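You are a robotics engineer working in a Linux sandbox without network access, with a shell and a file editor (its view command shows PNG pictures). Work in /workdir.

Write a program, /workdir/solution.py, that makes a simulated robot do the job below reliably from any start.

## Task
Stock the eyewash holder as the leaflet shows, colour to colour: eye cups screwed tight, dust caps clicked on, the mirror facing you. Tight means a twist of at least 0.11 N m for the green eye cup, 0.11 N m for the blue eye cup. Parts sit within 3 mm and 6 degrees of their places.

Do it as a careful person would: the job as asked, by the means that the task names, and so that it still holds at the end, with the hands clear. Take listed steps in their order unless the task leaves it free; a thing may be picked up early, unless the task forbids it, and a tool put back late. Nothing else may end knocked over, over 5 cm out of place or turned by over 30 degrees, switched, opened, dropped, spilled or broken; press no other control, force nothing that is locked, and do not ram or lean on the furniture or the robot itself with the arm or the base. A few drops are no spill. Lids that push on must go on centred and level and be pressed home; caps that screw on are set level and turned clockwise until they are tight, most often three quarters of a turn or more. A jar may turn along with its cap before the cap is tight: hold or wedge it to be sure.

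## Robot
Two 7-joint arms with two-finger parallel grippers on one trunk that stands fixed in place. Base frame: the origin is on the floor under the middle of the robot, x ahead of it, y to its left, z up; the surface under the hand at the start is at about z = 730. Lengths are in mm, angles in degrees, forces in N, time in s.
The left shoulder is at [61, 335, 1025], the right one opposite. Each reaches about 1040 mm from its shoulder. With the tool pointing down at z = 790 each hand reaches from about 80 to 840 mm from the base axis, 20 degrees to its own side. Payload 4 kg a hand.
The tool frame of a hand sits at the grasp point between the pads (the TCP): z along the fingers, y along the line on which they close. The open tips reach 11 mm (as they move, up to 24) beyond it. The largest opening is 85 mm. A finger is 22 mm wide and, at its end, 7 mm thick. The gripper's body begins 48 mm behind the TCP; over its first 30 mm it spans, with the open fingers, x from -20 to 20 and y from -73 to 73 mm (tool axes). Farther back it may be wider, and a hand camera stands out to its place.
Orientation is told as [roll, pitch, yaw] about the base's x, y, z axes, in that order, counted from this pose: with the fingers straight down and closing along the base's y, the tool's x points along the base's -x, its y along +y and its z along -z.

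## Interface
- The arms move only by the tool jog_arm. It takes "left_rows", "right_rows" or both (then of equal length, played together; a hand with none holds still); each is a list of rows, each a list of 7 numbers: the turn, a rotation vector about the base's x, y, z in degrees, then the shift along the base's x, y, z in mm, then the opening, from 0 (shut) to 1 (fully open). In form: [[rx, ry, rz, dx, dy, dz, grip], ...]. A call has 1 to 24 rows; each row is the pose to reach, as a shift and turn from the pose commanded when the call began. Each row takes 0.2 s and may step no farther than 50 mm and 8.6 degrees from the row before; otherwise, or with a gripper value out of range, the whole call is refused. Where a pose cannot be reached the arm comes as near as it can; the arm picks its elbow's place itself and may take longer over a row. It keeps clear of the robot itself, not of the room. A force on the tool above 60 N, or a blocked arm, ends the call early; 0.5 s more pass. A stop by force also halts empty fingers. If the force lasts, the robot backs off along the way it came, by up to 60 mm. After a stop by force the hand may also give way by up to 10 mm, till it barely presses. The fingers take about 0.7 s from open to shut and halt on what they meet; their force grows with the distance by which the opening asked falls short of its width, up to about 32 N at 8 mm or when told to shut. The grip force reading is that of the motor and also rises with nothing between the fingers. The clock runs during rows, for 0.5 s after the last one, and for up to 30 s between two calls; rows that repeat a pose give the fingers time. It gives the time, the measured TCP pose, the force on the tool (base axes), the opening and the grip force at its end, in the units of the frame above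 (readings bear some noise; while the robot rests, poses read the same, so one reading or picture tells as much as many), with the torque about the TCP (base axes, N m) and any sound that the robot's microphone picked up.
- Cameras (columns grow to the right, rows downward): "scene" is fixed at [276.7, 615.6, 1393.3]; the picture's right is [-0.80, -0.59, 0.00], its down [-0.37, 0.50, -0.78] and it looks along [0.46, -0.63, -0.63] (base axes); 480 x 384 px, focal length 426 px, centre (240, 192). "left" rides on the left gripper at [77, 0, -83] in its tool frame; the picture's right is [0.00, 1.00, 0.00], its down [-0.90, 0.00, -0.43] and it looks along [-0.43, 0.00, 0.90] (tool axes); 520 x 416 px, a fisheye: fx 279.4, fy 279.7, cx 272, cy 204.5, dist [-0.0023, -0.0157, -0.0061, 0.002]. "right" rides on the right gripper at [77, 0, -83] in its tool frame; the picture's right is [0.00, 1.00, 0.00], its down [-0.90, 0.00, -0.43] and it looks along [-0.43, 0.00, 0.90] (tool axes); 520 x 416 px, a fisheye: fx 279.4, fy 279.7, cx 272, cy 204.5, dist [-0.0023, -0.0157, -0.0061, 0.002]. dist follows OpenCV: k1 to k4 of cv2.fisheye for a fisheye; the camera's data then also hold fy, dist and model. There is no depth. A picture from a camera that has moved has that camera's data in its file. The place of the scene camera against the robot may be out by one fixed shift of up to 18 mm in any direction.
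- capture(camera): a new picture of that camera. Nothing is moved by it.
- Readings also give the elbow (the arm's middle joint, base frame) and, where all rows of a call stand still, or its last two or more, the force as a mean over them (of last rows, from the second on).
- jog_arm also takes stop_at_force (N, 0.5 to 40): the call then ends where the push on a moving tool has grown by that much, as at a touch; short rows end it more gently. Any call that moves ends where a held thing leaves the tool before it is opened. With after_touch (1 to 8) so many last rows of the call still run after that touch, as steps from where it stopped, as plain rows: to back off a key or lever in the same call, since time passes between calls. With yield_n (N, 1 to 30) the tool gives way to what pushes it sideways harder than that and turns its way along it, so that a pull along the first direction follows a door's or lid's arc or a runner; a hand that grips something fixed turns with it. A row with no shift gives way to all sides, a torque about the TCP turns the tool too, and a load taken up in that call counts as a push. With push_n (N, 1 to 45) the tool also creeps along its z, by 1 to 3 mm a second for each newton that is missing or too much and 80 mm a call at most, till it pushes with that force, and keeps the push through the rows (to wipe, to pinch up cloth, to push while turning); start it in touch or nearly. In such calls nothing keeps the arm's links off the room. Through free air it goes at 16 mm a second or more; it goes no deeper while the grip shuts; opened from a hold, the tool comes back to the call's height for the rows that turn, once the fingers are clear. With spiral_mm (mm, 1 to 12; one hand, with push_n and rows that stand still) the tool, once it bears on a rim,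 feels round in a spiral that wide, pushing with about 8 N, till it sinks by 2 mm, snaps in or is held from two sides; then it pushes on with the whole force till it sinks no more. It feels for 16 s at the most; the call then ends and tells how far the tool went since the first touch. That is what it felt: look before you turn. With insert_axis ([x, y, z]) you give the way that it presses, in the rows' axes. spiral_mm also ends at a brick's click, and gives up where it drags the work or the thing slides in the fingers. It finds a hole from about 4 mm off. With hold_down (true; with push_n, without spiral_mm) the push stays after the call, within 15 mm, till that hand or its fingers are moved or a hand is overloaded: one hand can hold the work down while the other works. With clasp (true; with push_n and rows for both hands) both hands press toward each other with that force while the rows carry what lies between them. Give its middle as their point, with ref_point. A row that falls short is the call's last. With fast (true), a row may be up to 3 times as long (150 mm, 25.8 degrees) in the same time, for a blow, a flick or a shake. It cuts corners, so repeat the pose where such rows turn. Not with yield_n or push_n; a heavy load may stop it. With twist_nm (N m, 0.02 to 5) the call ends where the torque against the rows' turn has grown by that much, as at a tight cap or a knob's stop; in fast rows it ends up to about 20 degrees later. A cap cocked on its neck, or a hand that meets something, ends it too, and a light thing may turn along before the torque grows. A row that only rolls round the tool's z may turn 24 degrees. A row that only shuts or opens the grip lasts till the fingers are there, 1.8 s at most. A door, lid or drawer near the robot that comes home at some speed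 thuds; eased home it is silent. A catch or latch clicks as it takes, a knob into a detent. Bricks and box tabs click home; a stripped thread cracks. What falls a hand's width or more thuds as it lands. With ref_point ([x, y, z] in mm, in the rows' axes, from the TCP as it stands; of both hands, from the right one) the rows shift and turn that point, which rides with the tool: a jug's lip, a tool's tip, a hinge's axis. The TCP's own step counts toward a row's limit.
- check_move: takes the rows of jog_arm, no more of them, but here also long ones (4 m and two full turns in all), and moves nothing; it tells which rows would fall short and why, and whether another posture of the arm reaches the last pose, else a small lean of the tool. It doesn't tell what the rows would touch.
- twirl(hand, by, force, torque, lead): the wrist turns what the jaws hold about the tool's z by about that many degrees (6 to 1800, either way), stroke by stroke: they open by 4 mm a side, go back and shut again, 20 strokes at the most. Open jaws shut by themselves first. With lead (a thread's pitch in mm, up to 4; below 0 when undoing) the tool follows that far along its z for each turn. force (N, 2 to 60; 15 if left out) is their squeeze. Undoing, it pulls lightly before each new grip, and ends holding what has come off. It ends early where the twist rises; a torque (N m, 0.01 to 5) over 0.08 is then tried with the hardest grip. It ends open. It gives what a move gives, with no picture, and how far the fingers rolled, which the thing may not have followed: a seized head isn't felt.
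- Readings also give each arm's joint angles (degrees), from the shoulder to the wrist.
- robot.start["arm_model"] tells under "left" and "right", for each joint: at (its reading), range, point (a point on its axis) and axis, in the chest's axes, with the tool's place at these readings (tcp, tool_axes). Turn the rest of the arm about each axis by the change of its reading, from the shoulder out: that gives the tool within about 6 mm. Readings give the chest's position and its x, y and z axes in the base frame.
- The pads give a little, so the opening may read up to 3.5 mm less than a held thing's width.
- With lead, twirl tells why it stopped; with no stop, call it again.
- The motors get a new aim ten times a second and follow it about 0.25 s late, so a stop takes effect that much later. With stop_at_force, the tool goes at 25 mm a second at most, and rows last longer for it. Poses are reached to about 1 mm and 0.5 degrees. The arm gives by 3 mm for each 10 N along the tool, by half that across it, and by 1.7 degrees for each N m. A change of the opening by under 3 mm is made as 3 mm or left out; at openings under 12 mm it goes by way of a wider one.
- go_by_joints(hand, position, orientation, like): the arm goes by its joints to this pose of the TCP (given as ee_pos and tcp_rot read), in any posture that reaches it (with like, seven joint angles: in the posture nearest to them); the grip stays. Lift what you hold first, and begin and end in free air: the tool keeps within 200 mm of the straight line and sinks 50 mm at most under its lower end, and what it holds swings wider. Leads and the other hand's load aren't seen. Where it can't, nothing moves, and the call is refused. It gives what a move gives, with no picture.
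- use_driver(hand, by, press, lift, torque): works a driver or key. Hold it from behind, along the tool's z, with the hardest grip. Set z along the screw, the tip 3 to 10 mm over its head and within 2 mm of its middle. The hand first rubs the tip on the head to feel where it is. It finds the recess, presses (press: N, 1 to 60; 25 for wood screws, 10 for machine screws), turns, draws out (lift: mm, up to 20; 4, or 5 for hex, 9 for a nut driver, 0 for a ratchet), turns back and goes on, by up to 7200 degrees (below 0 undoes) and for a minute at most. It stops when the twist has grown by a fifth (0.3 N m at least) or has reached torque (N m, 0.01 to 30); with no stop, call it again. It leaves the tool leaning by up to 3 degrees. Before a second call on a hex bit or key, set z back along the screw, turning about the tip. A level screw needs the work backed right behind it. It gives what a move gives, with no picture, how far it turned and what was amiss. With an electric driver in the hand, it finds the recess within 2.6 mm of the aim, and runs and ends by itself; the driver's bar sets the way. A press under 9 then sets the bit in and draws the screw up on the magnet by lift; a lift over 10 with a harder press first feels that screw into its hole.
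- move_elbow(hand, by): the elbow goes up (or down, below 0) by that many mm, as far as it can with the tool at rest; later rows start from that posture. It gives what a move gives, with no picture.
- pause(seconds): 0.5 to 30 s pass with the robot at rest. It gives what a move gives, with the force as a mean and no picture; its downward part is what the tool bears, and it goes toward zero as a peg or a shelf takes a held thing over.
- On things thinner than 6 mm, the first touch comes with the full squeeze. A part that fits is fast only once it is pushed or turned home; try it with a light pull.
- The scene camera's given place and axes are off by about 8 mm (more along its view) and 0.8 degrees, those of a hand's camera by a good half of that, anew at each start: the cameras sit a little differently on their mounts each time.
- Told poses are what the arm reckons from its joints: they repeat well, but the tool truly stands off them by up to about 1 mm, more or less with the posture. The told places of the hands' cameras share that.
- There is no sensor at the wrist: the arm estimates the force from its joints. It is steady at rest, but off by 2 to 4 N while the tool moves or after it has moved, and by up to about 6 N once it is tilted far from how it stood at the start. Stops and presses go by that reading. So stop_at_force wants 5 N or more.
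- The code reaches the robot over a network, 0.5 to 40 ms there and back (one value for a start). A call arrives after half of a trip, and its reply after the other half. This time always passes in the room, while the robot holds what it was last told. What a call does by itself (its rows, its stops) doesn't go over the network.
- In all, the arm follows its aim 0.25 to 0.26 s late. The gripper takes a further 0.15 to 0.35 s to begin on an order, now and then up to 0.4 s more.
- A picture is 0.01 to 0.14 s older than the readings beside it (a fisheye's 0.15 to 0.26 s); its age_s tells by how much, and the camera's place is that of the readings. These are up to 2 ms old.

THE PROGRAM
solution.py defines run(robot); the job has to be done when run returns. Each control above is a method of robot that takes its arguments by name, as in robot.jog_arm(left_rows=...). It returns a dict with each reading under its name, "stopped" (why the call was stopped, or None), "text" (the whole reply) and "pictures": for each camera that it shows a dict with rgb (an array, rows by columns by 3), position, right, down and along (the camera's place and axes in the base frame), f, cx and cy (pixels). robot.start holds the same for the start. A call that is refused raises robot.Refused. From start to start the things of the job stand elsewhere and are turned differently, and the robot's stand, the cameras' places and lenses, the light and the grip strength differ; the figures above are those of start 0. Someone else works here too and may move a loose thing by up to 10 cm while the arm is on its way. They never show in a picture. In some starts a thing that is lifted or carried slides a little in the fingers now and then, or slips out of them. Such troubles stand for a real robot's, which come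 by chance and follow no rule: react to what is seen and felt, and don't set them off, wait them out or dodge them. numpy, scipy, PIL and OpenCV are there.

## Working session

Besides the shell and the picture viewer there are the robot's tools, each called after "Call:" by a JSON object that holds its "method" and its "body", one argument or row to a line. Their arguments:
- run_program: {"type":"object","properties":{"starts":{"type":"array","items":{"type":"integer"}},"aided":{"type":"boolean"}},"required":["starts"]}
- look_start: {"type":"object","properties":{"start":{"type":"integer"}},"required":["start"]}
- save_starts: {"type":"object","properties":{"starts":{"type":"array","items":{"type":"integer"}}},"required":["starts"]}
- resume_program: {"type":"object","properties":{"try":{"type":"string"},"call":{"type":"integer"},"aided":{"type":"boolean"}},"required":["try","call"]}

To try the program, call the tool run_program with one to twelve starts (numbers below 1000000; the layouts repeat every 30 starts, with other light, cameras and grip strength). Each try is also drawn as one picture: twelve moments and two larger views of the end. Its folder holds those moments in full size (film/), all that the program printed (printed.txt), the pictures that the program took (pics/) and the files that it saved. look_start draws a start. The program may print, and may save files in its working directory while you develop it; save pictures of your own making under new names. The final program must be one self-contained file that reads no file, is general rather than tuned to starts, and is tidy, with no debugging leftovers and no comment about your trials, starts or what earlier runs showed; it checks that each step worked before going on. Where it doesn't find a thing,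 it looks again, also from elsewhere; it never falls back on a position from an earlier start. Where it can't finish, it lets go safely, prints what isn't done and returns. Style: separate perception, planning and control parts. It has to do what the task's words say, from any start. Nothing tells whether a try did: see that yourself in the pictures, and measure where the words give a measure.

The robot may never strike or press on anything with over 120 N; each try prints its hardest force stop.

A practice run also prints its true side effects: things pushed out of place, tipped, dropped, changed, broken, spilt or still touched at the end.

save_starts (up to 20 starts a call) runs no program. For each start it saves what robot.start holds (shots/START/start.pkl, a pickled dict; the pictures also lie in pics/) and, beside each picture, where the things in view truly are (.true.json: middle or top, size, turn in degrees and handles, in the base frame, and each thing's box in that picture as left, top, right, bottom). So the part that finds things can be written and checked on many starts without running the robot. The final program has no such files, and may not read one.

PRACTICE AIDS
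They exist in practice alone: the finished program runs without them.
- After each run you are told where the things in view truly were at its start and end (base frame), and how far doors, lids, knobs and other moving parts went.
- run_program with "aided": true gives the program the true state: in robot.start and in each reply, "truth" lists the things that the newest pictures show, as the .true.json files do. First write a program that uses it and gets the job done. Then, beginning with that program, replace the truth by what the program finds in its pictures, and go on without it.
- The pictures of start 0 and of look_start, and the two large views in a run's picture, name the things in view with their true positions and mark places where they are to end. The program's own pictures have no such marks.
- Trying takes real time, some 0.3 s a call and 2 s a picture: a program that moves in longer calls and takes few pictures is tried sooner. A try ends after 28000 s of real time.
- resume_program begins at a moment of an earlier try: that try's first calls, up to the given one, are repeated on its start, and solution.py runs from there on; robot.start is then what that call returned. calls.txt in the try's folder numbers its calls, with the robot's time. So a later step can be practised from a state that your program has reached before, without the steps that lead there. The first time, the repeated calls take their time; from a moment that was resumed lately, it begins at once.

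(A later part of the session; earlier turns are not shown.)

```bash
cd /workdir && cat src/b_models.py && cat src/d_planning.py
```

```text
# ======================================================================================
# Models: the shapes of the parts, of the holder and of the gripper
# ======================================================================================

class Solid:
    """A convex body between two polygons, perhaps with a bore right through it."""

    def __init__(self, bottom, top, colour=None, bore=None, traced=True):
        self.bottom, self.top, self.colour, self.bore, self.traced = bottom, top, colour, bore, traced
        corners = np.vstack([bottom, top])
        self.low, self.high = corners.min(0), corners.max(0)
        ahead = np.roll(bottom, -1, 0) - bottom
        normals = unit(np.vstack([np.cross(ahead, top - bottom), np.cross(ahead[0], ahead[1]),
                                  np.cross(ahead[0], ahead[1])]))
        anchors = np.vstack([bottom, bottom[0], top[0]])
        self.normals = normals * np.sign(((anchors - corners.mean(0)) * normals).sum(1))[:, None]
        self.offsets = (self.normals * anchors).sum(1)

    def distance(self, points):
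        """Distance to the body (a little short of it off a corner), below 0 inside."""
        outside = (points @ self.normals.T - self.offsets).max(-1)
        if self.bore is None:
            return outside
        return np.maximum(outside, -(points @ self.bore.normals[:-2].T - self.bore.offsets[:-2]).max(-1))

    def entry(self, eye, rays):
        """How far each ray goes before it meets the body, and the normal of the face it meets."""
        enter, leave, face_in, _ = _span(self.normals, self.offsets, eye, rays)
        normal = self.normals[face_in]
        if self.bore is not None:
            bore_in, bore_out, _, face_out = _span(self.bore.normals[:-2], self.bore.offsets[:-2], eye, rays)
            through = (bore_in < enter) & (enter < bore_out)
            enter = np.where(through, bore_out, enter)
            normal = np.where(through[:, None], -self.bore.normals[face_out], normal)
        return np.where((enter < leave) & (enter > 0), enter, np.inf), normal

    def edges(self, eye):
        """Both ends of every edge that could show from the eye."""
        facing = self.normals[:-2] @ eye > self.offsets[:-2]
        shows = (facing != np.roll(facing, 1)) | (len(facing) == 4)
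        rims = [self.bottom, self.top] + ([self.bore.bottom, self.bore.top] if self.bore else [])
        return (np.vstack(rims + [self.bottom[shows]]),
                np.vstack([np.roll(rim, -1, 0) for rim in rims] + [self.top[shows]]))

    def skin(self, spacing):
        """Points all over the outside, with their normals."""
        def steps(length):
            return np.linspace(0, 1, max(2, math.ceil(length / spacing) + 1))
        points, normals = [], []
        count = len(self.bottom)
        girth = np.linalg.norm(self.top[1] - self.top[0])
        for i in range(0, count, 1 if count == 4 else max(1, min(4, int(spacing / girth)))):
            j = (i + 1) % count
            for across in steps(np.linalg.norm(self.top[j] - self.top[i]))[:-1]:
                a = self.bottom[i] + across * (self.bottom[j] - self.bottom[i])
                b = self.top[i] + across * (self.top[j] - self.top[i])
                rows = [(a, b, i)]
                for rim, end, face in ((self.bottom, a, -2), (self.top, b, -1)):
                    inner = rim.mean(0) if self.bore is None else (
                        self.bore.bottom if face == -2 else self.bore.top)[i] + end - rim[i]
                    rows.append((end + 0.25 * (inner - end), end + 0.75 * (inner - end), face))
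                for start, end, face in rows:
                    line = start + np.outer(steps(np.linalg.norm(end - start)), end - start)
                    points.append(line)
                    normals.append(np.tile(self.normals[face], (len(line), 1)))
        return np.vstack(points), np.vstack(normals)


def _span(normals, offsets, eye, rays):
    """Where rays enter and leave the space inside some planes, and through which of them."""
    rate = rays @ normals.T
    reach = (offsets - normals @ eye) / np.where(np.abs(rate) < 1e-9, 1e-9, rate)
    going_in = np.where(rate <= -1e-9, reach, -np.inf)
    going_out = np.where(rate > -1e-9, reach, np.inf)
    return going_in.max(1), going_out.min(1), going_in.argmax(1), going_out.argmin(1)


def _circle(x, y, z, radius):
    angles = np.linspace(0, 2 * np.pi, 32, endpoint=False)
    return vec(x, y, z) + radius * 1.003 * np.column_stack([np.cos(angles), np.sin(angles), 0 * angles])


def _oblong(x, y, z):
    return np.array([[x[0], y[0], z], [x[1], y[0], z], [x[1], y[1], z], [x[0], y[1], z]], float)


def drum(z, radius, colour=None, at=(0, 0), bore=None, traced=True):
    """An upright cylinder, or a cone if two radii are given."""
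    lower, upper = np.broadcast_to(radius, 2)
    hole = bore and drum(z, bore, at=at)
    return Solid(_circle(*at, z[0], lower), _circle(*at, z[1], upper), colour, hole, traced)


def block(x, y, z, colour=None, wall=None, traced=True):
    x, y = sorted(x), sorted(y)
    hole = wall and block((x[0] + wall, x[1] - wall), (y[0] + wall, y[1] - wall), z)
    return Solid(_oblong(x, y, z[0]), _oblong(x, y, z[1]), colour, hole, traced)


def link(start, end, half_thickness, half_width):
    """A bar between two points of the y-z plane."""
    start, end = vec(0, *start), vec(0, *end)
    along = unit(end - start)
    across = np.cross(along, vec(1, 0, 0)) * half_thickness
    section = np.array([vec(i * half_width, 0, 0) + j * across for i, j in ((-1, -1), (1, -1), (1, 1), (-1, 1))])
    overhang = along * half_thickness * 0.7
    return Solid(start - overhang + section, end + overhang + section)


class Shape:
    """A rigid thing made of solids."""

    def __init__(self, solids):
        self.solids = solids
        self.low = np.min([s.low for s in solids], 0)
        self.high = np.max([s.high for s in solids], 0)
        self.middle = (self.low + self.high) / 2
        self.radius = np.linalg.norm(self.high - self.low) / 2

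    def distance(self, points, limit):
        """The least distance of some points to the shape, at most `limit`."""
        points = points[np.all((points > self.low - limit) & (points < self.high + limit), 1)]
        for solid in self.solids if len(points) else ():
            margin = max(limit, 0.0)
            near = points[np.all((points > solid.low - margin) & (points < solid.high + margin), 1)]
            if len(near):
                limit = min(limit, float(solid.distance(near).min()))
        return limit

    def cast(self, eye, rays):
        """For each ray: the distance to the first hit, the solid that is hit, and the normal there."""
        depths, normals = zip(*(solid.entry(eye, rays) for solid in self.solids))
        first, each = np.argmin(depths, 0), np.arange(len(rays))
        return np.array(depths)[first, each], first, np.array(normals)[first, each]

    @lru_cache(maxsize=None)
    def skin(self, spacing):
        """Points on the outside with their normals and the numbers of their solids."""
        points, normals = zip(*(solid.skin(spacing) for solid in self.solids))
        owner = np.repeat(np.arange(len(points)), [len(p) for p in points])
        points, normals = np.vstack(points), np.vstack(normals)
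        bare = np.min([solid.distance(points + 0.3 * normals) for solid in self.solids], 0) > 0
        return points[bare], normals[bare], owner[bare]


class Kind(Shape):
    """A sort of thing.  Its frame sits in the middle of its foot, with x along its length.

    `period` is the turn after which it looks the same (0 for round things).  `key` tells how to
    spot it: patches, each with its colour, height, length, width and place along y.
    `creased` marks light things, whose upper faces stand out against their own sides.
    `stand` is the height of the collar or posts that hold it upright on its tray.
    """

    def __init__(self, name, solids, key, period=0, creased=False, stand=0.0):
        super().__init__(solids)
        self.name, self.key, self.period, self.creased, self.stand = name, key, period, creased, stand
        self.height = self.high[2]


def bottle_kind(colour):
    return Kind(f"{colour} bottle", [
        drum((0, 62), 26, "white"), drum((62, 95), 26, colour), drum((95, 102), 26, "white"),
        drum((102, 115), (26, 13), "white"), drum((115, 130), 12, "white")],
        [("bright", 112, 44, 44, 0)], creased=True)


def cup_kind(colour):
    return Kind(f"{colour} eye cup", [
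        drum((0, 19), 16, colour, bore=12.5), drum((19, 34), (13, 17.8), colour, bore=(9, 15.5)),
        drum((34, 42), 17.8, colour, bore=15.8)], [(colour, 28, 32, 32, 0)])


def cap_kind(colour):
    return Kind(f"{colour} dust cap", [
        drum((0, 15), 20.7, f"pale {colour}"), drum((15, 19), (20.7, 15.5), f"pale {colour}")],
        [(f"pale {colour}", 12, 38, 38, 0)])


def pod_kind(colour):
    pale = f"pale {colour}"
    return Kind(f"{colour} pod", [
        drum((0, 35), 9, pale), drum((35, 59), 9, colour), drum((59, 63), 9, pale), drum((63, 71), (9, 4), pale),
        block((-6, 6), (-1.5, 1.5), (71, 82), colour)], [(colour, 58, 18, 18, 0)], stand=14)


BOTTLES = {colour: bottle_kind(colour) for colour in ("green", "blue")}
CUPS = {colour: cup_kind(colour) for colour in ("green", "blue")}
CAPS = {colour: cap_kind(colour) for colour in ("green", "blue")}
PODS = {colour: pod_kind(colour) for colour in ("yellow", "pink")}
PACK = Kind("eye pad pack", [block((-24, 24), (-11, 11), (0, 62), "white")],
            [("bright", 62, 48, 22, 0)], period=180, creased=True)
MIRROR = Kind("mirror", [block((-35, 35), (-3, 3), (0, 118), "white")],
              [("bright", 118, 70, 6, 0)], period=180, creased=True, stand=25)

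TRAY_FLOOR = 4.0
TRAY = Kind("tray", [
    block((-102, 102), (-122, 122), (0, TRAY_FLOOR), "white", traced=False),
    block((-104, 104), (-124, 124), (TRAY_FLOOR, 13), "white", wall=4)], [("white", 10, 208, 248, 0)], period=180)

HOLDER_FLOOR = 8.0
WELLS = {"green": (-112, 17), "blue": (112, 17)}
SOCKETS = {colour: [(x, y) for x in (-54, 54, -18, 18)] for colour, y in (("yellow", -5), ("pink", -45))}
POCKETS = [(-112, -45), (112, -45)]
RAILS = (0, 45)
PLATE = (57.5, 64.3)
SOCKET_RIM, WELL_RIM, POCKET_RIM, RAIL_RIM = 29.4, 46.1, 31.0, 70.0


def holder_kind():
    solids = [block((-149.6, 149.6), (-65, 65), (0, 7.5), "green"), block((-149, 149), PLATE, (7.5, 111), "green")]
    for colour, places in SOCKETS.items():
        for at in places:
            solids += [drum((7.5, 27.4), 13.1, "green", at, bore=9.55, traced=False),
                       drum((27.4, SOCKET_RIM), 13.27, colour, at, bore=9.45)]
    for colour, at in WELLS.items():
        solids += [drum((7.5, 43), 30.9, "green", at, bore=27.1, traced=False),
                   drum((43, WELL_RIM), 31.1, colour, at, bore=27)]
    for x, y in POCKETS:
        solids.append(block((x - 27.9, x + 27.9), (y - 15, y + 15), (7.5, POCKET_RIM), "green", wall=3))
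    for side in (-1, 1):
        solids.append(block((side * 30, side * 41), (38, 52), (7.5, RAIL_RIM), "green", traced=False))
    rows = [(colour, SOCKET_RIM, 134, 26, places[0][1]) for colour, places in SOCKETS.items()]
    return Kind("holder", solids, rows, period=360)


HOLDER = holder_kind()

FULL_OPENING, FINGER_WIDTH = 85.0, 22.0

# Straight edges on one side of the fully open gripper, in the tool frame: pad, links and palm.
GRIPPER_EDGES = np.array([
    [(11, 43.87, 5), (11, 43.8, -26)], [(11, 48.92, 5), (11, 48.97, -26)], [(11, 44.8, -26.5), (11, 48.1, -26.54)],
    [(7, 42.46, 10.85), (-7, 42.44, 10.82)], [(-10.88, 42.5, 6), (-10.91, 42.45, -25)],
    [(12.4, 72.67, -43.1), (12.2, 70.91, -58.11)], [(7, 66.11, -33.1), (6.93, 61.56, -31.36)],
    [(9.81, 14.98, -48.25), (9.76, 8.38, -48.23)], [(9.83, 5.86, -48.81), (9.62, 1.56, -49.86)]])


def fingertip(opening):
    """How far the fingertips reach beyond the TCP."""
    return math.sqrt(57.5 ** 2 - (opening / 2 - 5.7) ** 2) - 33


@lru_cache(maxsize=None)
def gripper(opening):
    """The hand in its tool frame, at an opening in whole mm."""
    tip, half = fingertip(opening), opening / 2
    swing = math.radians(45.8 * (1 - opening / 85))
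    solids = [block((-15, 15), (-25, 25), (-66, -48)), block((-20, 20), (-42, 42), (-100, -66)),
              drum((-150, -100), 39), drum((-300, -150), 44), block((62, 104), (-16, 16), (-114, -81)),
              block((39, 64), (-6, 6), (-126, -102)), block((40, 86), (-46, 46), (-170, -145)),
              block((-55, -32), (-16, 16), (-120, -82))]
    for side in (-1, 1):
        knuckle, heel = (side * (half + 7.5), tip - 44.5), (side * (half + 25.5), tip - 51)
        crank = (side * (30.6 + 31.5 * math.cos(swing) + 4.1 * math.sin(swing)),
                 -83.5 + 31.5 * math.sin(swing) - 4.1 * math.cos(swing))
        solids += [block((-11, 11), (side * half, side * (half + 7.5)), (tip - 39, tip)),
                   link((side * 13.2, -77.5), knuckle, 6.3, 19.5), link(knuckle, heel, 6, 13.5),
                   link(heel, crank, 6, 13.5), link(crank, (side * 30.6, -83.5), 7, 8)]
    return Shape(solids)


@dataclass(eq=False)
class Thing:
    """A shape at a place.  From a picture it also has a score and the share of it that was in sight."""
    kind: Shape
    frame: Frame
    score: float = 1.0
    in_sight: float = 1.0

    @property
    def merit(self):
        return self.score * float(ramp(self.in_sight, 0.1, 0.6))

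    def apart(self, other):
        return float(np.linalg.norm((self.frame.origin - other.frame.origin)[:2]))

    @property
    def middle(self):
        return self.frame.out(self.kind.middle)

    @property
    def top(self):
        return self.middle[2] + np.abs(self.frame.axes[2]) @ (self.kind.high - self.kind.middle)

    def depth(self, eye, rays):
        """How far rays from an eye go before they meet the thing."""
        depth = np.full(len(rays), np.inf)
        to_middle = self.middle - eye
        near = to_middle @ to_middle - (rays @ to_middle) ** 2 < self.kind.radius ** 2
        if near.any():
            depth[near] = self.kind.cast(self.frame.into(eye), rays[near] @ self.frame.axes)[0]
        return depth


# ======================================================================================
# Planning
# ======================================================================================

@dataclass(frozen=True)
class Handling:
    """How a kind of thing is held and put in.

    The fingers close on `width`, reach down to `tips` above its foot, and have its middle line `inset`
    behind their ends.  `bearings` are the hand's headings against the thing's length (None: any).
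    `lift` frees it from where it stands, and `depth` is how far it goes into its seat.
    `squeeze` is the opening that is asked for while holding it: a carton only bears a light grip.
    """
    width: float
    tips: float
    inset: float
    opening: int
    release: int
    pitches: tuple
    bearings: tuple = None
< truncated lines 318-343 >
... PODS.values()}}

NECK_TOP, CAP_OVER_CUP = 122.0, 32.5
THREAD_TURN, THREAD_PITCH, THREAD_LENGTH = 720.0, 3.0, 6.0
LOOKING_HEIGHT = TABLE + 160

# Where to aim in turn, along and across the hand's heading: the middle, then a ring around it.
# The arm sags forward a little as it comes down.
AIMS = [vec(-0.5, 0, 0) + offset for offset in (
    np.zeros(3), *(about_z(angle) @ vec(1.3, 0, 0) for angle in (180, 300, 60, 240, 120, 0)))]


@dataclass(frozen=True, eq=False)
class Slot:
    """Where a part belongs: its seat in the holder's frame, and the slot that it sits on, if any."""
    name: str
    kind: Kind
    seat: Frame
    base: "Slot" = None


def leaflet():
    """The slots in the order in which the leaflet fills them."""
    def slot(kind, x, y, z=HOLDER_FLOOR, base=None, number=""):
        return Slot(f"{kind.name} {number}".strip(), kind, Frame.upright(x, y, z), base)
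    cup_foot = HOLDER_FLOOR + NECK_TOP - THREAD_LENGTH
    bottles = [slot(BOTTLES[colour], *at) for colour, at in WELLS.items()]
    cups = [slot(CUPS[colour], *at, cup_foot, base) for (colour, at), base in zip(WELLS.items(), bottles)]
    caps = [slot(CAPS[colour], *at, cup_foot + CAP_OVER_CUP, base) for (colour, at), base in zip(WELLS.items(), cups)]
    pods = [slot(PODS[colour], *at, number=i + 1) for colour, row in SOCKETS.items() for i, at in enumerate(row)]
    packs = [slot(PACK, *at, number=i + 1) for i, at in enumerate(POCKETS)]
    return [*bottles, *cups, *caps, slot(MIRROR, *RAILS), *pods, *packs]


def home(hand):
    return Pose(vec(520, 330 * SIDE[hand], 1050), 0, 15)


def survey_poses(hand):
    """Poses from which a hand's camera sees its half of the table."""
    side = SIDE[hand]
    return [Pose(vec(580, 50 * side, 1040), 0, 20), Pose(vec(690, 270 * side, 1020), 0, 32), home(hand)]


def further_poses(hand):
    side = SIDE[hand]
    return [Pose(vec(470, 200 * side, 1000), 0, 10), Pose(vec(740, 100 * side, 1000), 0, 40),
            Pose(vec(720, 430 * side, 1000), 0, 35), Pose(vec(600, 380 * side, 980), 0, 15)]


def within_range(hand, heading):
    """The same heading, counted so that the wrist can turn there."""
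    middle = -30 * SIDE[hand]
    return middle + wrap(heading - middle)


def strain(hand, pose):
    """0 for an easy pose, up to 1 at a joint's limit, and infinite beyond."""
    joints = arm_joints(hand, pose)
    if joints is None or abs(pose.heading + 30 * SIDE[hand]) > 150:
        return math.inf
    wrist = min(joints[5] - 8, 170 - abs(joints[4]), 170 - abs(joints[6]))
    if joints[5] < 40 or abs(joints[4]) > 150:  # the arm gets there through the stretched wrist
        wrist = max(wrist, 7)
    margin = min(joints[3] - 8, 2 * (142 - joints[3]), 114 - joints[5], wrist)
    return math.inf if margin < 0 else max(0.0, 1 - margin / 20)


def drawn_in(hand, pose):
    """The pose, moved toward or away from the shoulder as far as it takes to be reached with ease."""
    outward = unit((pose.position - shoulder(hand)) * [1, 1, 0])
    options = [pose.shifted(outward * shift) for shift in (0, -15, 15, -30, 30, -50, 50, -80, 80, -120)]
    return next((option for option in options if strain(hand, option) < 0.7), pose)


@dataclass(frozen=True, eq=False)
class Load:
    """A thing in the hand: its place in the tool frame, the hand's bearing to it, and where it was taken."""
    kind: Kind
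    grip: Frame
    bearing: float
    source: Pose

    @staticmethod
    def taken(part, pose, tool, bearing):
        """An upright part as it sits between the fingers once they have closed on it."""
        up = UP @ tool.axes
        axes = Pose(tool.origin, bearing, math.degrees(math.atan2(up[0], -up[2]))).axes.T
        return Load(part.kind, Frame(tool.into(part.frame.origin) * [1, 0, 1], axes), bearing, pose.at(tool.origin))

    def slid(self, drop):
        return replace(self, grip=self.grip @ Frame.upright(0, 0, -drop))

    def thing(self, tool):
        return Thing(self.kind, tool @ self.grip)

    def pose_for(self, foot, heading):
        """The pose of the hand that stands the thing upright with its foot at a point."""
        up = self.grip.axes[:, 2]
        pose = Pose(foot, heading, math.degrees(math.atan2(up[0], -up[2])))
        return pose.shifted(-pose.axes @ self.grip.origin)

    def pose_in(self, hand, seat):
        return self.pose_for(seat.origin, within_range(hand, seat.yaw + self.bearing))


@lru_cache(maxsize=None)
def hand_points(opening):
    near, far = gripper(opening).skin(4.0)[0], gripper(opening).skin(10.0)[0]
    return np.vstack([near[near[:, 2] > -60], far[far[:, 2] <= -60]])


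def clearance(pose, opening, things, load=None, limit=15.0):
    """The gap between the hand with its load and the things, up to a limit."""
    points = hand_points(int(round(opening)))
    if load:
        points = np.vstack([points, load.grip.out(load.kind.skin(5.0)[0])])
    points = pose.frame.out(points)
    limit = min(limit, points[:, 2].min() - TABLE + 6)
    for thing in things:
        low = points[points[:, 2] < thing.top + limit]
        if len(low):
            limit = thing.kind.distance(thing.frame.into(low), limit)
    return limit


def passable(hand, poses, opening, things, load, margin):
    """Whether the straight lines between some poses stay within reach and keep a margin."""
    for start, end in zip(poses, poses[1:]):
        distance, angle = start.gap(end)
        shares = np.linspace(0, 1, 2 + int(distance / 14 + angle / 8))[1:]
        steps = [start.toward(end, share) for share in shares]
        if any(strain(hand, step) > 1 for step in steps[:-1]) or any(
                clearance(step, opening, things, load, margin) < margin for step in steps):
            return False
    return True


def route(hand, start, end, opening, things, load=None):
    """Poses that lead from start to end over the things, if possible with room for a load to slide down."""
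    room = [min(8, clearance(pose, opening, things, load) - 2) for pose in (start, end)]
    allowances = [(load, 18), (load, 8)]
    if load and np.linalg.norm((end.position - start.position)[:2]) > 20:
        allowances.insert(0, (load.slid(15), 18))
    if passable(hand, [start, end], opening, things, allowances[0][0], 15):
        return [end]
    heights = np.arange(min(start.position[2], end.position[2]), 1060, 15)
    for (carried, margin), height in itertools.product(allowances, heights):
        up, down = (drawn_in(hand, pose.raised(max(0, height - pose.position[2]))) for pose in (start, end))
        middle = drawn_in(hand, up.toward(down, 0.5))
        across = [up, down] if np.allclose(middle.position, up.toward(down, 0.5).position) else [up, middle, down]
        if (max(strain(hand, up), strain(hand, down)) <= 1
                and min(clearance(pose, opening, things, carried, margin) for pose in across) >= margin
                and passable(hand, across, opening, things, carried, margin)
                and passable(hand, [start, up], opening, things, load, room[0])
                and passable(hand, [down, end], opening, things, load, room[1])):
            poses = [start, *across, end]
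            return [b for a, b in zip(poses, poses[1:]) if sum(a.gap(b)) > 0.5 or b is end]
    raise Trouble(f"the {hand} hand finds no clear way")


def grasp_cost(hand, pose, opening, things, rise):
    """How tight and how strained it is to come down to a pose from `rise` above it."""
    effort = max(strain(hand, pose), strain(hand, pose.raised(rise)))
    if effort > 1:
        return math.inf
    gap = 12.0
    for height in (0, 20, 45):
        gap = clearance(pose.raised(height), opening, things, limit=gap)
    return math.inf if gap < 0.5 else 4 * effort + 24 / gap


@dataclass(frozen=True)
class Transfer:
    """The way to move a part: by which hand, at what pitch, and the bearings for taking and for putting."""
    hand: str
    pitch: float
    take: float
    put: float
    cost: float

    def grasp(self, part):
        heading = within_range(self.hand, part.frame.yaw + self.take)
        return HANDLING[part.kind].pose(part.frame.origin, heading, self.pitch)


def plan_transfer(hand, part, seat, things):
    """The easiest way for a hand to bring a part to a seat, or None."""
    handling = HANDLING[part.kind]

    def cost(frame, bearing, pitch, opening, rise):
        pose = handling.pose(frame.origin, within_range(hand, frame.yaw + bearing), pitch)
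        return grasp_cost(hand, pose, opening, things, rise) + abs(pose.heading + 20 * SIDE[hand]) / 200

    best = None
    for rank, pitch in enumerate(handling.pitches):
        bearings = handling.bearings or range(0, 360, 15)
        put = {b: cost(seat, b, pitch, handling.release, handling.depth + 25) for b in bearings}
        take = {b: cost(part.frame, b, pitch, handling.opening, 16) for b in bearings}
        pairs = zip(bearings, bearings) if handling.bearings else [(min(take, key=take.get), min(put, key=put.get))]
        for a, b in pairs:
            total = take[a] + put[b] + 0.4 * rank
            if total < (best.cost if best else math.inf):
                best = Transfer(hand, pitch, a, b, total)
    return best


def choose_part(parts, slot, seat, things):
    """The part to take for a slot, and how.

    The hand on the part's side is preferred; a cup is for the hand on its bottle's side.
    """
    options = []
    for part in parts:
        others = [thing for thing in things if thing is not part]
        hands = sorted(SIDE, key=lambda name: -SIDE[name] * part.frame.origin[1])
        if slot.kind in CUPS.values():
            hands = [name for name in SIDE if SIDE[name] * slot.seat.origin[0] < 0]
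        transfer = next(filter(None, (plan_transfer(hand, part, seat, others) for hand in hands)), None)
        if transfer:
            options.append((transfer.cost + np.linalg.norm(part.frame.origin - seat.origin) / 40, part, transfer))
    if not options:
        raise Trouble("no hand can bring it to its place")
    return min(options, key=lambda option: option[0])[1:]


def steadying_poses(hand, bottle):
    """The poses by which a hand comes to hold a bottle from the front, under the hand that turns its cup.

    The first one swings the fingers outward, so that the wrist stays bent while they come up.
    """
    side = SIDE[hand]
    hold = Pose(bottle.frame.origin + UP * 72, -25 * side, 58, -180 * side)
    near = hold.backed(75)
    return Pose(near.position + vec(-30, 150 * side, 80), 35 * side, 35, -130 * side), near, hold


def viewing_pose(hand, holder):
    """A pose from which a hand's camera looks into the holder from the front."""
    return drawn_in(hand, Pose(holder.frame.out(vec(0, -70, 225)), 0, 35))


def free_spot(hand, load, start, trays, things):
    """A pose near the present one that stands the load on a bare part of the table."""
    front = min(tray.frame.origin[0] for tray in trays) - TRAY.high[1] + 40
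    spots = level_grid((front, 850), (-450, 451), 15.0, TABLE).reshape(-1, 3)
    gaps = np.min([(np.abs(thing.frame.into(spots) - thing.kind.middle) - thing.kind.high + thing.kind.middle)
                   [:, :2].max(1) for thing in things], 0)
    costs = np.linalg.norm(spots - start.position, axis=1) / 8 - np.minimum(gaps, 75)
    for i in np.argsort(costs):
        pose = load.pose_for(spots[i], within_range(hand, start.heading))
        if gaps[i] > load.kind.high[0] + 10 and grasp_cost(hand, pose, HANDLING[load.kind].opening, things, 50) < 7:
            return pose
    raise Trouble("there is no room to put it down")


def footprint_gaps(places, obstacles):
    """For each place of the holder (x, y, yaw): its gap to some points on the table."""
    turn = np.radians(places[:, 2:])
    x, y = obstacles[:, 0] - places[:, :1], obstacles[:, 1] - places[:, 1:2]
    beyond = np.abs([x * np.cos(turn) + y * np.sin(turn), y * np.cos(turn) - x * np.sin(turn)])
    return (beyond - HOLDER.high[:2, None, None]).max(0).min(1)


def plan_holder_move(holder, trays, loose):
    """How to bring the holder between the trays, facing the robot: a hand and its poses.

    Gives None if it stands well already.
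    """
    handling, here = HANDLING[HOLDER], vec(*holder.frame.origin[:2], holder.frame.yaw)
    obstacles = np.vstack([thing.frame.out(thing.kind.skin(14.0)[0]) for thing in (*trays, *loose)])
    obstacles = np.unique(np.round(obstacles[:, :2] / 5), axis=0) * 5
    front = min(tray.frame.origin[0] for tray in trays) - TRAY.high[1]
    wanted = vec(max(580, front + 40), np.mean([tray.frame.origin[1] for tray in trays]) / 2, -90)
    goals = wanted + level_grid((-20, 41), (-100, 101), 10.0, 0.0).reshape(-1, 3)
    merits = np.minimum(footprint_gaps(goals, obstacles), 28) - np.linalg.norm(goals - wanted, axis=1) / 5
    goal = goals[merits.argmax()]
    if np.linalg.norm((here - goal)[:2]) < 25 and abs(wrap(here[2] + 90)) < 6:
        return None

    def gap(path):
        places = np.vstack([np.linspace(a, b, 2 + int(np.abs(b - a).max() / 8)) for a, b in zip(path, path[1:])])
        gaps = footprint_gaps(places, obstacles)
        return 30.0 if gaps.min() > 30 else gaps.min() + 0.1 * np.minimum(gaps, 30).mean() - 3

    def carry(path):
        """The least strained way of holding the plate all along a path."""
        for pitch, hand, bearing in itertools.product(handling.pitches, SIDE, handling.bearings):
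            turned = within_range(hand, here[2] + bearing) - here[2]
            way = [handling.pose(Frame.upright(x, y, TABLE, yaw).out(vec(0, np.mean(PLATE), 0)), yaw + turned, pitch)
                   for x, y, yaw in path]
            if all(strain(hand, pose.raised(40)) <= 1 for pose in way):
                effort = max(strain(hand, a.toward(b, share).raised(rise)) for a, b in zip(way, way[1:])
                             for share in np.linspace(0, 1, 7) for rise in (0, 40))
                yield 8 * effort + abs(pitch) / 8, hand, way

    short_way, paths = wrap(-90 - here[2]), []
    pivots = level_grid((goal[0] - 20, here[0] + 41), (goal[1] - 80, goal[1] + 81), 20.0, 0.0).reshape(-1, 3)
    for turn in (short_way, short_way - math.copysign(360, short_way)):
        end = vec(*goal[:2], here[2] + turn)
        paths += [[here, end]] + [[here, vec(x, y, here[2]), vec(x, y, end[2]), end]
                                  for x, y, _ in (here, goal, *pivots)]
    gaps = [gap(path) for path in paths]
    costs = [np.linalg.norm(np.diff(path, axis=0), axis=1).sum() / 60 - room for path, room in zip(paths, gaps)]
    best = (math.inf, None, None)
    for i in np.argsort(costs):
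        if gaps[i] > 2 and costs[i] < best[0] - 3:
            for effort, hand, way in sorted(carry(paths[i]), key=lambda option: option[0]):
                if costs[i] + effort < best[0] and passable(hand, way, handling.opening, loose, None, 8):
                    best = (costs[i] + effort, hand, way)
    if best[1] is None:
        raise Trouble("there is no room to turn the holder")
    return best[1:]
```

```bash
cd /workdir && cat runs/034_start631/printed.txt; ls runs/034_start631; ls runs/034_start631/pics | wc -l; grep -n -i "mirror" runs/034_start631/log.txt | head -50; cat tmp/hooks.py
```

```text
green bottle: it does not go in.
blue bottle: it does not go in.
green eye cup: it does not go in.
blue eye cup: it does not go in.
green dust cap: it does not go in.
blue dust cap: it does not go in.
mirror: it does not go in.
mirror: no hand can bring it to its place.
mirror: no hand can bring it to its place.
yellow pod 1: it does not go in.
pink pod 1: it does not go in.
eye pad pack 1: it does not go in.
mirror: the fingers closed on 0 mm instead of 6.
mirror: the fingers closed on 0 mm instead of 6.
mirror: the fingers closed on 0 mm instead of 6.
Not done: mirror
time 1626.1 cpu 71
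calls.txt
film
film.png
joints.txt
log.txt
pics
printed.txt
solution.py
views.pkl
448
5:[20 t=37 v5] survey [('holder', [595.0, 19.0], 41, 1.0), ('green bottle', [655.0, 309.0], -88, 0.48), ('blue bottle', [787.0, -221.0], -90, 0.48), ('mirror', [660.0, 404.0], -88, 0.63), ('yellow pod', [491.0, -285.0], -100, 0.57), ('pink pod', [549.0, 368.0], -88, 0.52), ('eye pad pack', [606.0, 398.0], -89, 0.75), ('green eye cup', [583.0, 298.0], -88, 0.4), ('blue eye cup', [534.0, -223.0], -100, 0.36), ('green dust cap', [509.0, 301.0], -88, 0.52), ('blue dust cap', [461.0, -215.0], -100, 0.45), ('tray', [518.0, -285.0], -100, 0.67), ('tray', [576.0, 362.0], -88, 0.51)]
14:[41 t=83 v9]   follow mirror True score 0.61 sight 1.00 [659.2 404.  734. ] d [-0.3 -0. ] yaw -88.2
38:[97 t=153 v19] survey [('holder', [581.0, 21.0], -90, 1.0), ('blue bottle', [787.0, -221.0], -90, 0.48), ('mirror', [659.0, 404.0], -88, 0.63), ('yellow pod', [491.0, -285.0], -100, 0.57), ('pink pod', [549.0, 368.0], -88, 0.52), ('eye pad pack', [606.0, 398.0], -89, 0.75), ('green eye cup', [582.0, 299.0], -88, 0.4), ('blue eye cup', [534.0, -223.0], -100, 0.36), ('green dust cap', [509.0, 301.0], -88, 0.52), ('blue dust cap', [461.0, -215.0], -100, 0.45), ('green bottle', [733.0, 135.0], -90, 1.0), ('tray', [518.0, -285.0], -100, 0.67), ('tray', [576.0, 362.0], -88, 0.51)]
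79:[191 t=269 v35] survey [('holder', [581.0, 21.0], -90, 1.0), ('green bottle', [599.0, 133.0], -90, 1.0), ('mirror', [659.0, 404.0], -88, 0.63), ('yellow pod', [491.0, -285.0], -100, 0.57), ('pink pod', [549.0, 368.0], -88, 0.52), ('eye pad pack', [606.0, 398.0], -89, 0.75), ('green eye cup', [582.0, 299.0], -88, 0.4), ('blue eye cup', [534.0, -223.0], -100, 0.36), ('green dust cap', [509.0, 301.0], -88, 0.52), ('blue dust cap', [461.0, -215.0], -100, 0.45), ('blue bottle', [734.0, -89.0], -90, 1.0), ('tray', [518.0, -285.0], -100, 0.67), ('tray', [576.0, 362.0], -88, 0.51)]
98:[227 t=318 v41]   follow mirror True score 0.59 sight 1.00 [659.1 403.3 734. ] d [-0.1 -0.7] yaw -87.9
126:[287 t=384 v51] survey [('holder', [581.0, 22.0], -90, 1.0), ('green bottle', [599.0, 134.0], -90, 1.0), ('blue bottle', [597.0, -90.0], -90, 1.0), ('mirror', [659.0, 403.0], -88, 0.63), ('yellow pod', [491.0, -285.0], -100, 0.57), ('pink pod', [549.0, 368.0], -88, 0.52), ('eye pad pack', [605.0, 397.0], -88, 0.75), ('blue eye cup', [534.0, -223.0], -100, 0.36), ('green dust cap', [509.0, 300.0], -88, 0.52), ('blue dust cap', [461.0, -215.0], -100, 0.45), ('green eye cup', [734.0, 136.0], -90, 1.0), ('tray', [518.0, -285.0], -100, 0.67), ('tray', [576.0, 362.0], -88, 0.51)]
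180:[391 t=580 v67] survey [('holder', [581.0, 22.0], -90, 1.0), ('green bottle', [599.0, 133.0], -90, 1.0), ('blue bottle', [597.0, -91.0], -90, 1.0), ('green eye cup', [599.0, 133.0], -90, 1.0), ('mirror', [659.0, 403.0], -88, 0.63), ('yellow pod', [491.0, -285.0], -100, 0.57), ('pink pod', [549.0, 368.0], -88, 0.52), ('eye pad pack', [605.0, 397.0], -88, 0.75), ('green dust cap', [509.0, 300.0], -88, 0.52), ('blue dust cap', [461.0, -215.0], -100, 0.45), ('blue eye cup', [719.0, -105.0], -91, 1.0), ('tray', [518.0, -285.0], -100, 0.67), ('tray', [576.0, 362.0], -88, 0.51)]
234:[490 t=776 v83] survey [('holder', [581.0, 21.0], -90, 1.0), ('green bottle', [599.0, 133.0], -90, 1.0), ('blue bottle', [598.0, -91.0], -90, 1.0), ('green eye cup', [599.0, 133.0], -90, 1.0), ('blue eye cup', [598.0, -92.0], -90, 1.0), ('mirror', [659.0, 403.0], -88, 0.63), ('yellow pod', [491.0, -285.0], -100, 0.57), ('pink pod', [548.0, 366.0], -88, 0.52), ('eye pad pack', [605.0, 397.0], -88, 0.75), ('blue dust cap', [461.0, -215.0], -100, 0.45), ('green dust cap', [733.0, 136.0], -90, 1.0), ('tray', [518.0, -285.0], -100, 0.67), ('tray', [576.0, 362.0], -88, 0.51)]
285:[584 t=889 v99] survey [('holder', [581.0, 21.0], -90, 1.0), ('green bottle', [599.0, 133.0], -90, 1.0), ('blue bottle', [598.0, -91.0], -90, 1.0), ('green eye cup', [599.0, 133.0], -90, 1.0), ('blue eye cup', [597.0, -92.0], -90, 1.0), ('green dust cap', [599.0, 133.0], -90, 1.0), ('mirror', [659.0, 403.0], -88, 0.63), ('yellow pod', [490.0, -287.0], -100, 0.57), ('pink pod', [548.0, 366.0], -88, 0.52), ('eye pad pack', [605.0, 397.0], -88, 0.75), ('blue dust cap', [719.0, -90.0], -90, 1.0), ('tray', [518.0, -285.0], -100, 0.67), ('tray', [576.0, 362.0], -88, 0.51)]
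309:[619 t=928 v104] choose mirror [659.1 403.3 734. ] Transfer(hand='left', pitch=0, take=0, put=0, cost=10.607652599658739)
312:[623 t=935 v105]   follow mirror True score 0.46 sight 1.00 [660.9 403.9 734. ] d [1.8 0.6] yaw -86.4
316:[634 t=948 v107]   TRUE mirror off(tool) [ 0.4 -0.6 -0.1] dz 0.1 tilt 1 w 5.9
319:[637 t=952 v108]   TRUE mirror off(tool) [-0.  -0.8  0.1] dz -0.1 tilt 1 w 5.9
324:[647 t=962 v109]   TRUE mirror off(tool) [-0.5 -0.1  0.1] dz -0.1 tilt 0 w 5.9
329:[654 t=969 v109] PRINT mirror: it does not go in.
346:[711 t=1037 v115] survey [('holder', [581.0, 21.0], -90, 1.0), ('green bottle', [599.0, 133.0], -90, 1.0), ('blue bottle', [598.0, -91.0], -90, 1.0), ('green eye cup', [599.0, 133.0], -90, 1.0), ('blue eye cup', [597.0, -92.0], -90, 1.0), ('green dust cap', [599.0, 133.0], -90, 1.0), ('blue dust cap', [598.0, -92.0], -90, 1.0), ('yellow pod', [490.0, -287.0], -100, 0.57), ('pink pod', [548.0, 367.0], -88, 0.52), ('eye pad pack', [605.0, 397.0], -89, 0.75), ('mirror', [659.0, 404.0], -87, 1.0), ('tray', [518.0, -285.0], -100, 0.67), ('tray', [576.0, 362.0], -88, 0.51)]
347:[711 t=1037 v115] choose mirror [659.1 404.2 734. ] Transfer(hand='left', pitch=0, take=0, put=0, cost=10.601430393571391)
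350:[714 t=1042 v116]   follow mirror True score 0.09 sight 1.00 [776.1 315.2 730. ] d [117. -89.] yaw -7.7
351:[714 t=1042 v116] choose mirror [776.1 315.2 730. ] Transfer(hand='left', pitch=12, take=0, put=0, cost=10.731968142711324)
352:[717 t=1047 v117]   follow mirror True score 0.01 sight 1.00 [894.4 270.3 730. ] d [118.3 -44.9] yaw -95.2
353:[717 t=1047 v117] PRINT mirror: no hand can bring it to its place.
355:[740 t=1075 v123] survey [('holder', [581.0, 21.0], -90, 1.0), ('green bottle', [599.0, 133.0], -90, 1.0), ('blue bottle', [598.0, -91.0], -90, 1.0), ('green eye cup', [599.0, 133.0], -90, 1.0), ('blue eye cup', [597.0, -92.0], -90, 1.0), ('green dust cap', [599.0, 133.0], -90, 1.0), ('blue dust cap', [598.0, -91.0], -90, 1.0), ('yellow pod', [490.0, -287.0], -100, 0.57), ('pink pod', [548.0, 366.0], -88, 0.52), ('eye pad pack', [604.0, 396.0], -88, 0.75), ('mirror', [894.0, 270.0], -95, 1.0), ('tray', [518.0, -285.0], -100, 0.67), ('tray', [576.0, 362.0], -88, 0.51)]
356:[740 t=1075 v123] PRINT mirror: no hand can bring it to its place.
357:[761 t=1103 v129] survey [('holder', [581.0, 22.0], -90, 1.0), ('green bottle', [599.0, 133.0], -90, 1.0), ('blue bottle', [598.0, -91.0], -90, 1.0), ('green eye cup', [599.0, 133.0], -90, 1.0), ('blue eye cup', [597.0, -91.0], -90, 1.0), ('green dust cap', [599.0, 133.0], -90, 1.0), ('blue dust cap', [598.0, -91.0], -90, 1.0), ('yellow pod', [490.0, -287.0], -100, 0.57), ('pink pod', [548.0, 366.0], -88, 0.52), ('eye pad pack', [604.0, 396.0], -88, 0.75), ('mirror', [894.0, 270.0], -95, 1.0), ('tray', [518.0, -285.0], -100, 0.67), ('tray', [576.0, 362.0], -88, 0.51)]
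381:[826 t=1180 v140] survey [('holder', [581.0, 21.0], -90, 1.0), ('green bottle', [599.0, 133.0], -90, 1.0), ('blue bottle', [598.0, -91.0], -90, 1.0), ('green eye cup', [599.0, 133.0], -90, 1.0), ('blue eye cup', [597.0, -92.0], -90, 1.0), ('green dust cap', [599.0, 133.0], -90, 1.0), ('blue dust cap', [598.0, -92.0], -90, 1.0), ('pink pod', [548.0, 366.0], -88, 0.52), ('eye pad pack', [604.0, 396.0], -88, 0.75), ('mirror', [894.0, 270.0], -95, 1.0), ('yellow pod', [433.0, 74.0], -90, 1.0), ('tray', [518.0, -285.0], -100, 0.67), ('tray', [576.0, 362.0], -88, 0.51)]
425:[926 t=1292 v157] survey [('holder', [581.0, 21.0], -90, 1.0), ('green bottle', [599.0, 133.0], -90, 1.0), ('blue bottle', [598.0, -91.0], -90, 1.0), ('green eye cup', [599.0, 133.0], -90, 1.0), ('blue eye cup', [597.0, -92.0], -90, 1.0), ('green dust cap', [599.0, 133.0], -90, 1.0), ('blue dust cap', [598.0, -92.0], -90, 1.0), ('yellow pod', [576.0, 75.0], -90, 1.0), ('eye pad pack', [603.0, 397.0], -88, 0.75), ('mirror', [894.0, 270.0], -95, 1.0), ('pink pod', [433.0, 75.0], -90, 1.0), ('tray', [518.0, -285.0], -100, 0.67), ('tray', [576.0, 362.0], -88, 0.51)]
469:[1019 t=1397 v174] survey [('holder', [581.0, 21.0], -90, 1.0), ('green bottle', [599.0, 133.0], -90, 1.0), ('blue bottle', [598.0, -91.0], -90, 1.0), ('green eye cup', [599.0, 133.0], -90, 1.0), ('blue eye cup', [597.0, -92.0], -90, 1.0), ('green dust cap', [599.0, 133.0], -90, 1.0), ('blue dust cap', [598.0, -92.0], -90, 1.0), ('yellow pod', [576.0, 75.0], -90, 1.0), ('pink pod', [536.0, 75.0], -90, 1.0), ('mirror', [894.0, 270.0], -95, 1.0), ('eye pad pack', [434.0, 121.0], -90, 1.0), ('tray', [518.0, -285.0], -100, 0.67), ('tray', [576.0, 362.0], -88, 0.51)]
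499:[1073 t=1458 v187] survey [('holder', [581.0, 21.0], -90, 1.0), ('green bottle', [599.0, 132.0], -90, 1.0), ('blue bottle', [598.0, -91.0], -90, 1.0), ('green eye cup', [599.0, 133.0], -90, 1.0), ('blue eye cup', [597.0, -92.0], -90, 1.0), ('green dust cap', [599.0, 133.0], -90, 1.0), ('blue dust cap', [598.0, -92.0], -90, 1.0), ('yellow pod', [576.0, 75.0], -90, 1.0), ('pink pod', [536.0, 75.0], -90, 1.0), ('eye pad pack', [536.0, 133.0], -91, 1.0), ('mirror', [548.0, -234.0], -103, 0.34), ('tray', [518.0, -285.0], -100, 0.67), ('tray', [576.0, 362.0], -88, 0.51)]
500:[1073 t=1458 v187] choose mirror [ 548.4 -234.4  734. ] Transfer(hand='right', pitch=0, take=180, put=180, cost=10.551938958458742)
501:[1076 t=1464 v188]   follow mirror True score 0.30 sight 1.00 [ 554.4 -225.   734. ] d [6.  9.4] yaw -101.9
502:[1076 t=1464 v188] choose mirror [ 554.4 -225.   734. ] Transfer(hand='right', pitch=0, take=180, put=180, cost=10.55678323439408)
503:[1079 t=1466 v189]   follow mirror True score 0.31 sight 1.00 [ 556.5 -222.6  734. ] d [2.1 2.5] yaw -103.1
508:[1090 t=1477 v190] PRINT mirror: the fingers closed on 0 mm instead of 6.
510:[1111 t=1505 v196] survey [('holder', [581.0, 21.0], -90, 1.0), ('green bottle', [599.0, 133.0], -90, 1.0), ('blue bottle', [598.0, -91.0], -90, 1.0), ('green eye cup', [599.0, 133.0], -90, 1.0), ('blue eye cup', [597.0, -92.0], -90, 1.0), ('green dust cap', [599.0, 133.0], -90, 1.0), ('blue dust cap', [598.0, -92.0], -90, 1.0), ('yellow pod', [576.0, 75.0], -90, 1.0), ('pink pod', [536.0, 75.0], -90, 1.0), ('eye pad pack', [536.0, 133.0], -91, 1.0), ('mirror', [552.0, -224.0], -103, 0.34), ('tray', [518.0, -285.0], -100, 0.67), ('tray', [576.0, 362.0], -88, 0.51)]
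511:[1111 t=1505 v196] choose mirror [ 551.6 -223.7  734. ] Transfer(hand='right', pitch=0, take=180, put=180, cost=10.552334331740736)
512:[1114 t=1510 v197]   follow mirror True score 0.29 sight 1.00 [ 556.1 -222.4  734. ] d [4.5 1.3] yaw -103.5
517:[1122 t=1518 v198] PRINT mirror: the fingers closed on 0 mm instead of 6.
519:[1142 t=1545 v204] survey [('holder', [581.0, 21.0], -90, 1.0), ('green bottle', [599.0, 133.0], -90, 1.0), ('blue bottle', [598.0, -91.0], -90, 1.0), ('green eye cup', [599.0, 133.0], -90, 1.0), ('blue eye cup', [597.0, -92.0], -90, 1.0), ('green dust cap', [599.0, 133.0], -90, 1.0), ('blue dust cap', [598.0, -92.0], -90, 1.0), ('yellow pod', [576.0, 75.0], -90, 1.0), ('pink pod', [536.0, 75.0], -90, 1.0), ('eye pad pack', [536.0, 133.0], -91, 1.0), ('mirror', [552.0, -221.0], -103, 0.34), ('tray', [518.0, -285.0], -100, 0.67), ('tray', [576.0, 362.0], -88, 0.51)]
520:[1142 t=1545 v204] choose mirror [ 552.4 -220.9  734. ] Transfer(hand='right', pitch=0, take=180, put=180, cost=10.551838523207923)
521:[1145 t=1550 v205]   follow mirror True score 0.30 sight 1.00 [ 556.  -221.7  734. ] d [ 3.6 -0.8] yaw -102.3
526:[1156 t=1561 v206] PRINT mirror: the fingers closed on 0 mm instead of 6.
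528:[1177 t=1587 v212] survey [('holder', [581.0, 21.0], -90, 1.0), ('green bottle', [599.0, 133.0], -90, 1.0), ('blue bottle', [598.0, -91.0], -90, 1.0), ('green eye cup', [599.0, 133.0], -90, 1.0), ('blue eye cup', [597.0, -92.0], -90, 1.0), ('green dust cap', [599.0, 133.0], -90, 1.0), ('blue dust cap', [598.0, -92.0], -90, 1.0), ('yellow pod', [576.0, 75.0], -90, 1.0), ('pink pod', [536.0, 75.0], -90, 1.0), ('eye pad pack', [536.0, 133.0], -91, 1.0), ('mirror', [551.0, -224.0], -102, 0.34), ('tray', [518.0, -285.0], -100, 0.67), ('tray', [576.0, 362.0], -88, 0.51)]
540:[1206 t=1626 v220] survey [('holder', [581.0, 21.0], -90, 1.0), ('green bottle', [599.0, 132.0], -90, 1.0), ('blue bottle', [598.0, -91.0], -90, 1.0), ('green eye cup', [599.0, 133.0], -90, 1.0), ('blue eye cup', [597.0, -92.0], -90, 1.0), ('green dust cap', [599.0, 133.0], -90, 1.0), ('blue dust cap', [598.0, -92.0], -90, 1.0), ('yellow pod', [576.0, 75.0], -90, 1.0), ('pink pod', [536.0, 75.0], -90, 1.0), ('eye pad pack', [536.0, 133.0], -91, 1.0), ('mirror', [551.0, -224.0], -102, 0.34), ('tray', [518.0, -285.0], -100, 0.67), ('tray', [576.0, 362.0], -88, 0.51)]
541:[1206 t=1626 v220] PRINT Not done: mirror


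# ---- development hooks
import pickle as _pk, time as _time, traceback as _tb
np.set_printoptions(suppress=True, precision=1, linewidth=200)
cv2.setNumThreads(1)
_LOG = dict(views=[], n=0, job=None, lines=[])
def _say(*a):
    j = _LOG['job']
    _LOG['lines'].append(f"[{_LOG['n']} t={j.link.readings.get('time', 0):.0f} v{len(_LOG['views']) - 1}] " + ' '.join(str(x) for x in a))
def _wrap(owner, name, after):
    f = getattr(owner, name) if not isinstance(owner, dict) else owner[name]
    def g(*a, **k):
        r = f(*a, **k); after(r, *a, **k); return r
    if isinstance(owner, dict): owner[name] = g
    else: setattr(owner, name, g)
def _plain(t): return (t.kind.name, t.frame.origin, t.frame.axes)
def _called(r, link, tool, **k):
    _LOG['n'] += 1
    for h in _LOG['job'].hands.values() if hasattr(_LOG['job'], 'hands') else ():
        if f'{h.name}_rows' in k or k.get('hand') == h.name:
            _LOG.setdefault('joints', []).append(f"{_LOG['n']} {tool[:3]} {h.name} {h.frame.origin.round()} {vec(*h.reading('tcp_rot')).round()} J {vec(*h.reading('joint angles')).round()} E {vec(*h.reading('elbow')).round()}")
    if r.get('heard') or (r.get('stopped') and 'stop_at_force' not in k): _say('CALL', tool, r.get('stopped'), r.get('heard'))
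    elif r.get('stopped') and 'as much as was asked' not in r['stopped']: _say('CALL', tool, r.get('stopped'))
def _looked(v, hand):
    _LOG['n'] += 1; sc = _LOG['job'].scene; _LOG['last'] = v
    _LOG['views'].append(dict({k: x for k, x in v.lens.items() if k != 'rgb'}, hand=hand.name, tool=(v.tool.origin, v.tool.axes), width=hand.width, mount=hand.camera.mount, grey=hand.camera.grey,
        things=[_plain(t) for t in sc.things()], load=hand.load and _plain(hand.load.thing(v.tool)), truth=_LOG.get('truth')))
    if hand.load and _LOG.get('truth'):
        th = hand.load.thing(v.tool); t = min(_LOG['truth'], key=lambda t: np.linalg.norm(vec(*t['centre']) - th.middle))
        d = (vec(*t['centre']) - th.middle); _say('  TRUE', t['name'], 'off(tool)', d @ v.tool.axes, 'dz %.1f' % d[2], 'tilt', t['tilt'], 'w', hand.width)
_wrap(Link, 'call', _called); _wrap(Hand, 'look', _looked)
_follow = Scene.follow
def _f(self, view, thing, hiding=()):
    b = thing.frame; m = measure(view, thing, [*self.things(thing, *self.trays), *hiding]); r = _follow(self, view, thing, hiding)
    _say('  follow', thing.kind.name, r, 'score %.2f sight %.2f' % (m.score, m.in_sight), thing.frame.origin, 'd', (thing.frame.origin - b.origin)[:2], 'yaw %.1f' % thing.frame.yaw); return r
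Scene.follow = _f
_wrap(globals(), 'tab_turn', lambda r, *a: abs(r) > 2 and _say('  spin', r))
_wrap(Job, 'look_while_holding', lambda r, *a: _say('  inhand', r))
_wrap(globals(), 'calibrate', lambda r, views: _say('calibrate', len(views), r[0], 'score %.2f' % r[1]))
_wrap(globals(), 'choose_part', lambda r, *a: _say('choose', r[0].kind.name, r[0].frame.origin, r[1]))
_wrap(Job, 'survey', lambda r, j, *a: _say('survey', [(t.kind.name, t.frame.origin[:2].round().tolist(), round(t.frame.yaw), round(t.score, 2)) for t in j.scene.things()]))
_wrap(Hand, 'feel', lambda r, h, p, force=6: _say('  feel', h.name, r, 'target', p.position, 'at', h.frame.origin, 'F', h.reading('force')))
_wrap(Hand, 'grip', lambda r, h, o: _say('  grip', h.name, o, '->', r))
_wrap(Hand, 'bring', lambda r, h, pt, t: _say('  bring miss', (t - h.frame.out(pt))[:2], 'cmd-meas', h.pose.position - h.frame.origin))
_wrap(Hand, 'screw', lambda r, h, *a: _say('  screw', r, h.frame.origin))
_wrap(Hand, 'press', lambda r, h, *a: _say('  press done', h.frame.origin))
_print = print
def print(*a):
    _say('PRINT', *a)
    if 'in place' not in str(a[0]):
        _print(*a); _LOG['troubles'] = _LOG.get('troubles', 0) + 1
        if _LOG['troubles'] > 6: raise RuntimeError('too many troubles')
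_init = Job.__init__
class _Robot:
    def __init__(self, r): self._r = r
    def __getattr__(self, k): return getattr(self._r, k)
    def capture(self, **k):
        r = self._r.capture(**k); _LOG['truth'] = r.get('truth'); return r
def _confirm(self, hand, slot):
    _c(self, hand, slot); v = _LOG['last']; t = self.scene.stocked[slot]; m = measure(v, t, self.scene.things(t, *self.scene.trays), span=3)
    _say('  confirm score %.2f sight %.2f' % (m.score, m.in_sight), (m.frame.origin - self.seat(slot).origin)[:2])
_wrap(Scene, 'misses', lambda r, sc, v, t: (lambda m: _say('  inspect', t.kind.name, 'score %.2f sight %.2f' % (m.score, m.in_sight), r))(measure(v, t, sc.things(t, *sc.trays), span=3)))
_wrap(Hand, 'take_posture', lambda r, h, p: _say('  posture', h.name))
def _i(self, robot): robot = _Robot(robot); _LOG['job'] = self; _init(self, robot); self.slots = [s for i, s in enumerate(self.slots) if ONLY is None or i in ONLY]
Job.__init__ = _i
_run = run
def run(robot):
    t0 = _time.process_time()
    try: _run(robot)
    except Exception: _say(_tb.format_exc()); _print(_tb.format_exc()[-200:])
    _print('time', _LOG['job'].link.readings.get('time'), 'cpu %.0f' % (_time.process_time() - t0))
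    open('joints.txt', 'w').write('\n'.join(_LOG.get('joints', [])))
    open('log.txt', 'w').write('\n'.join(_LOG['lines'])); _pk.dump(_LOG['views'], open('views.pkl', 'wb'))
```

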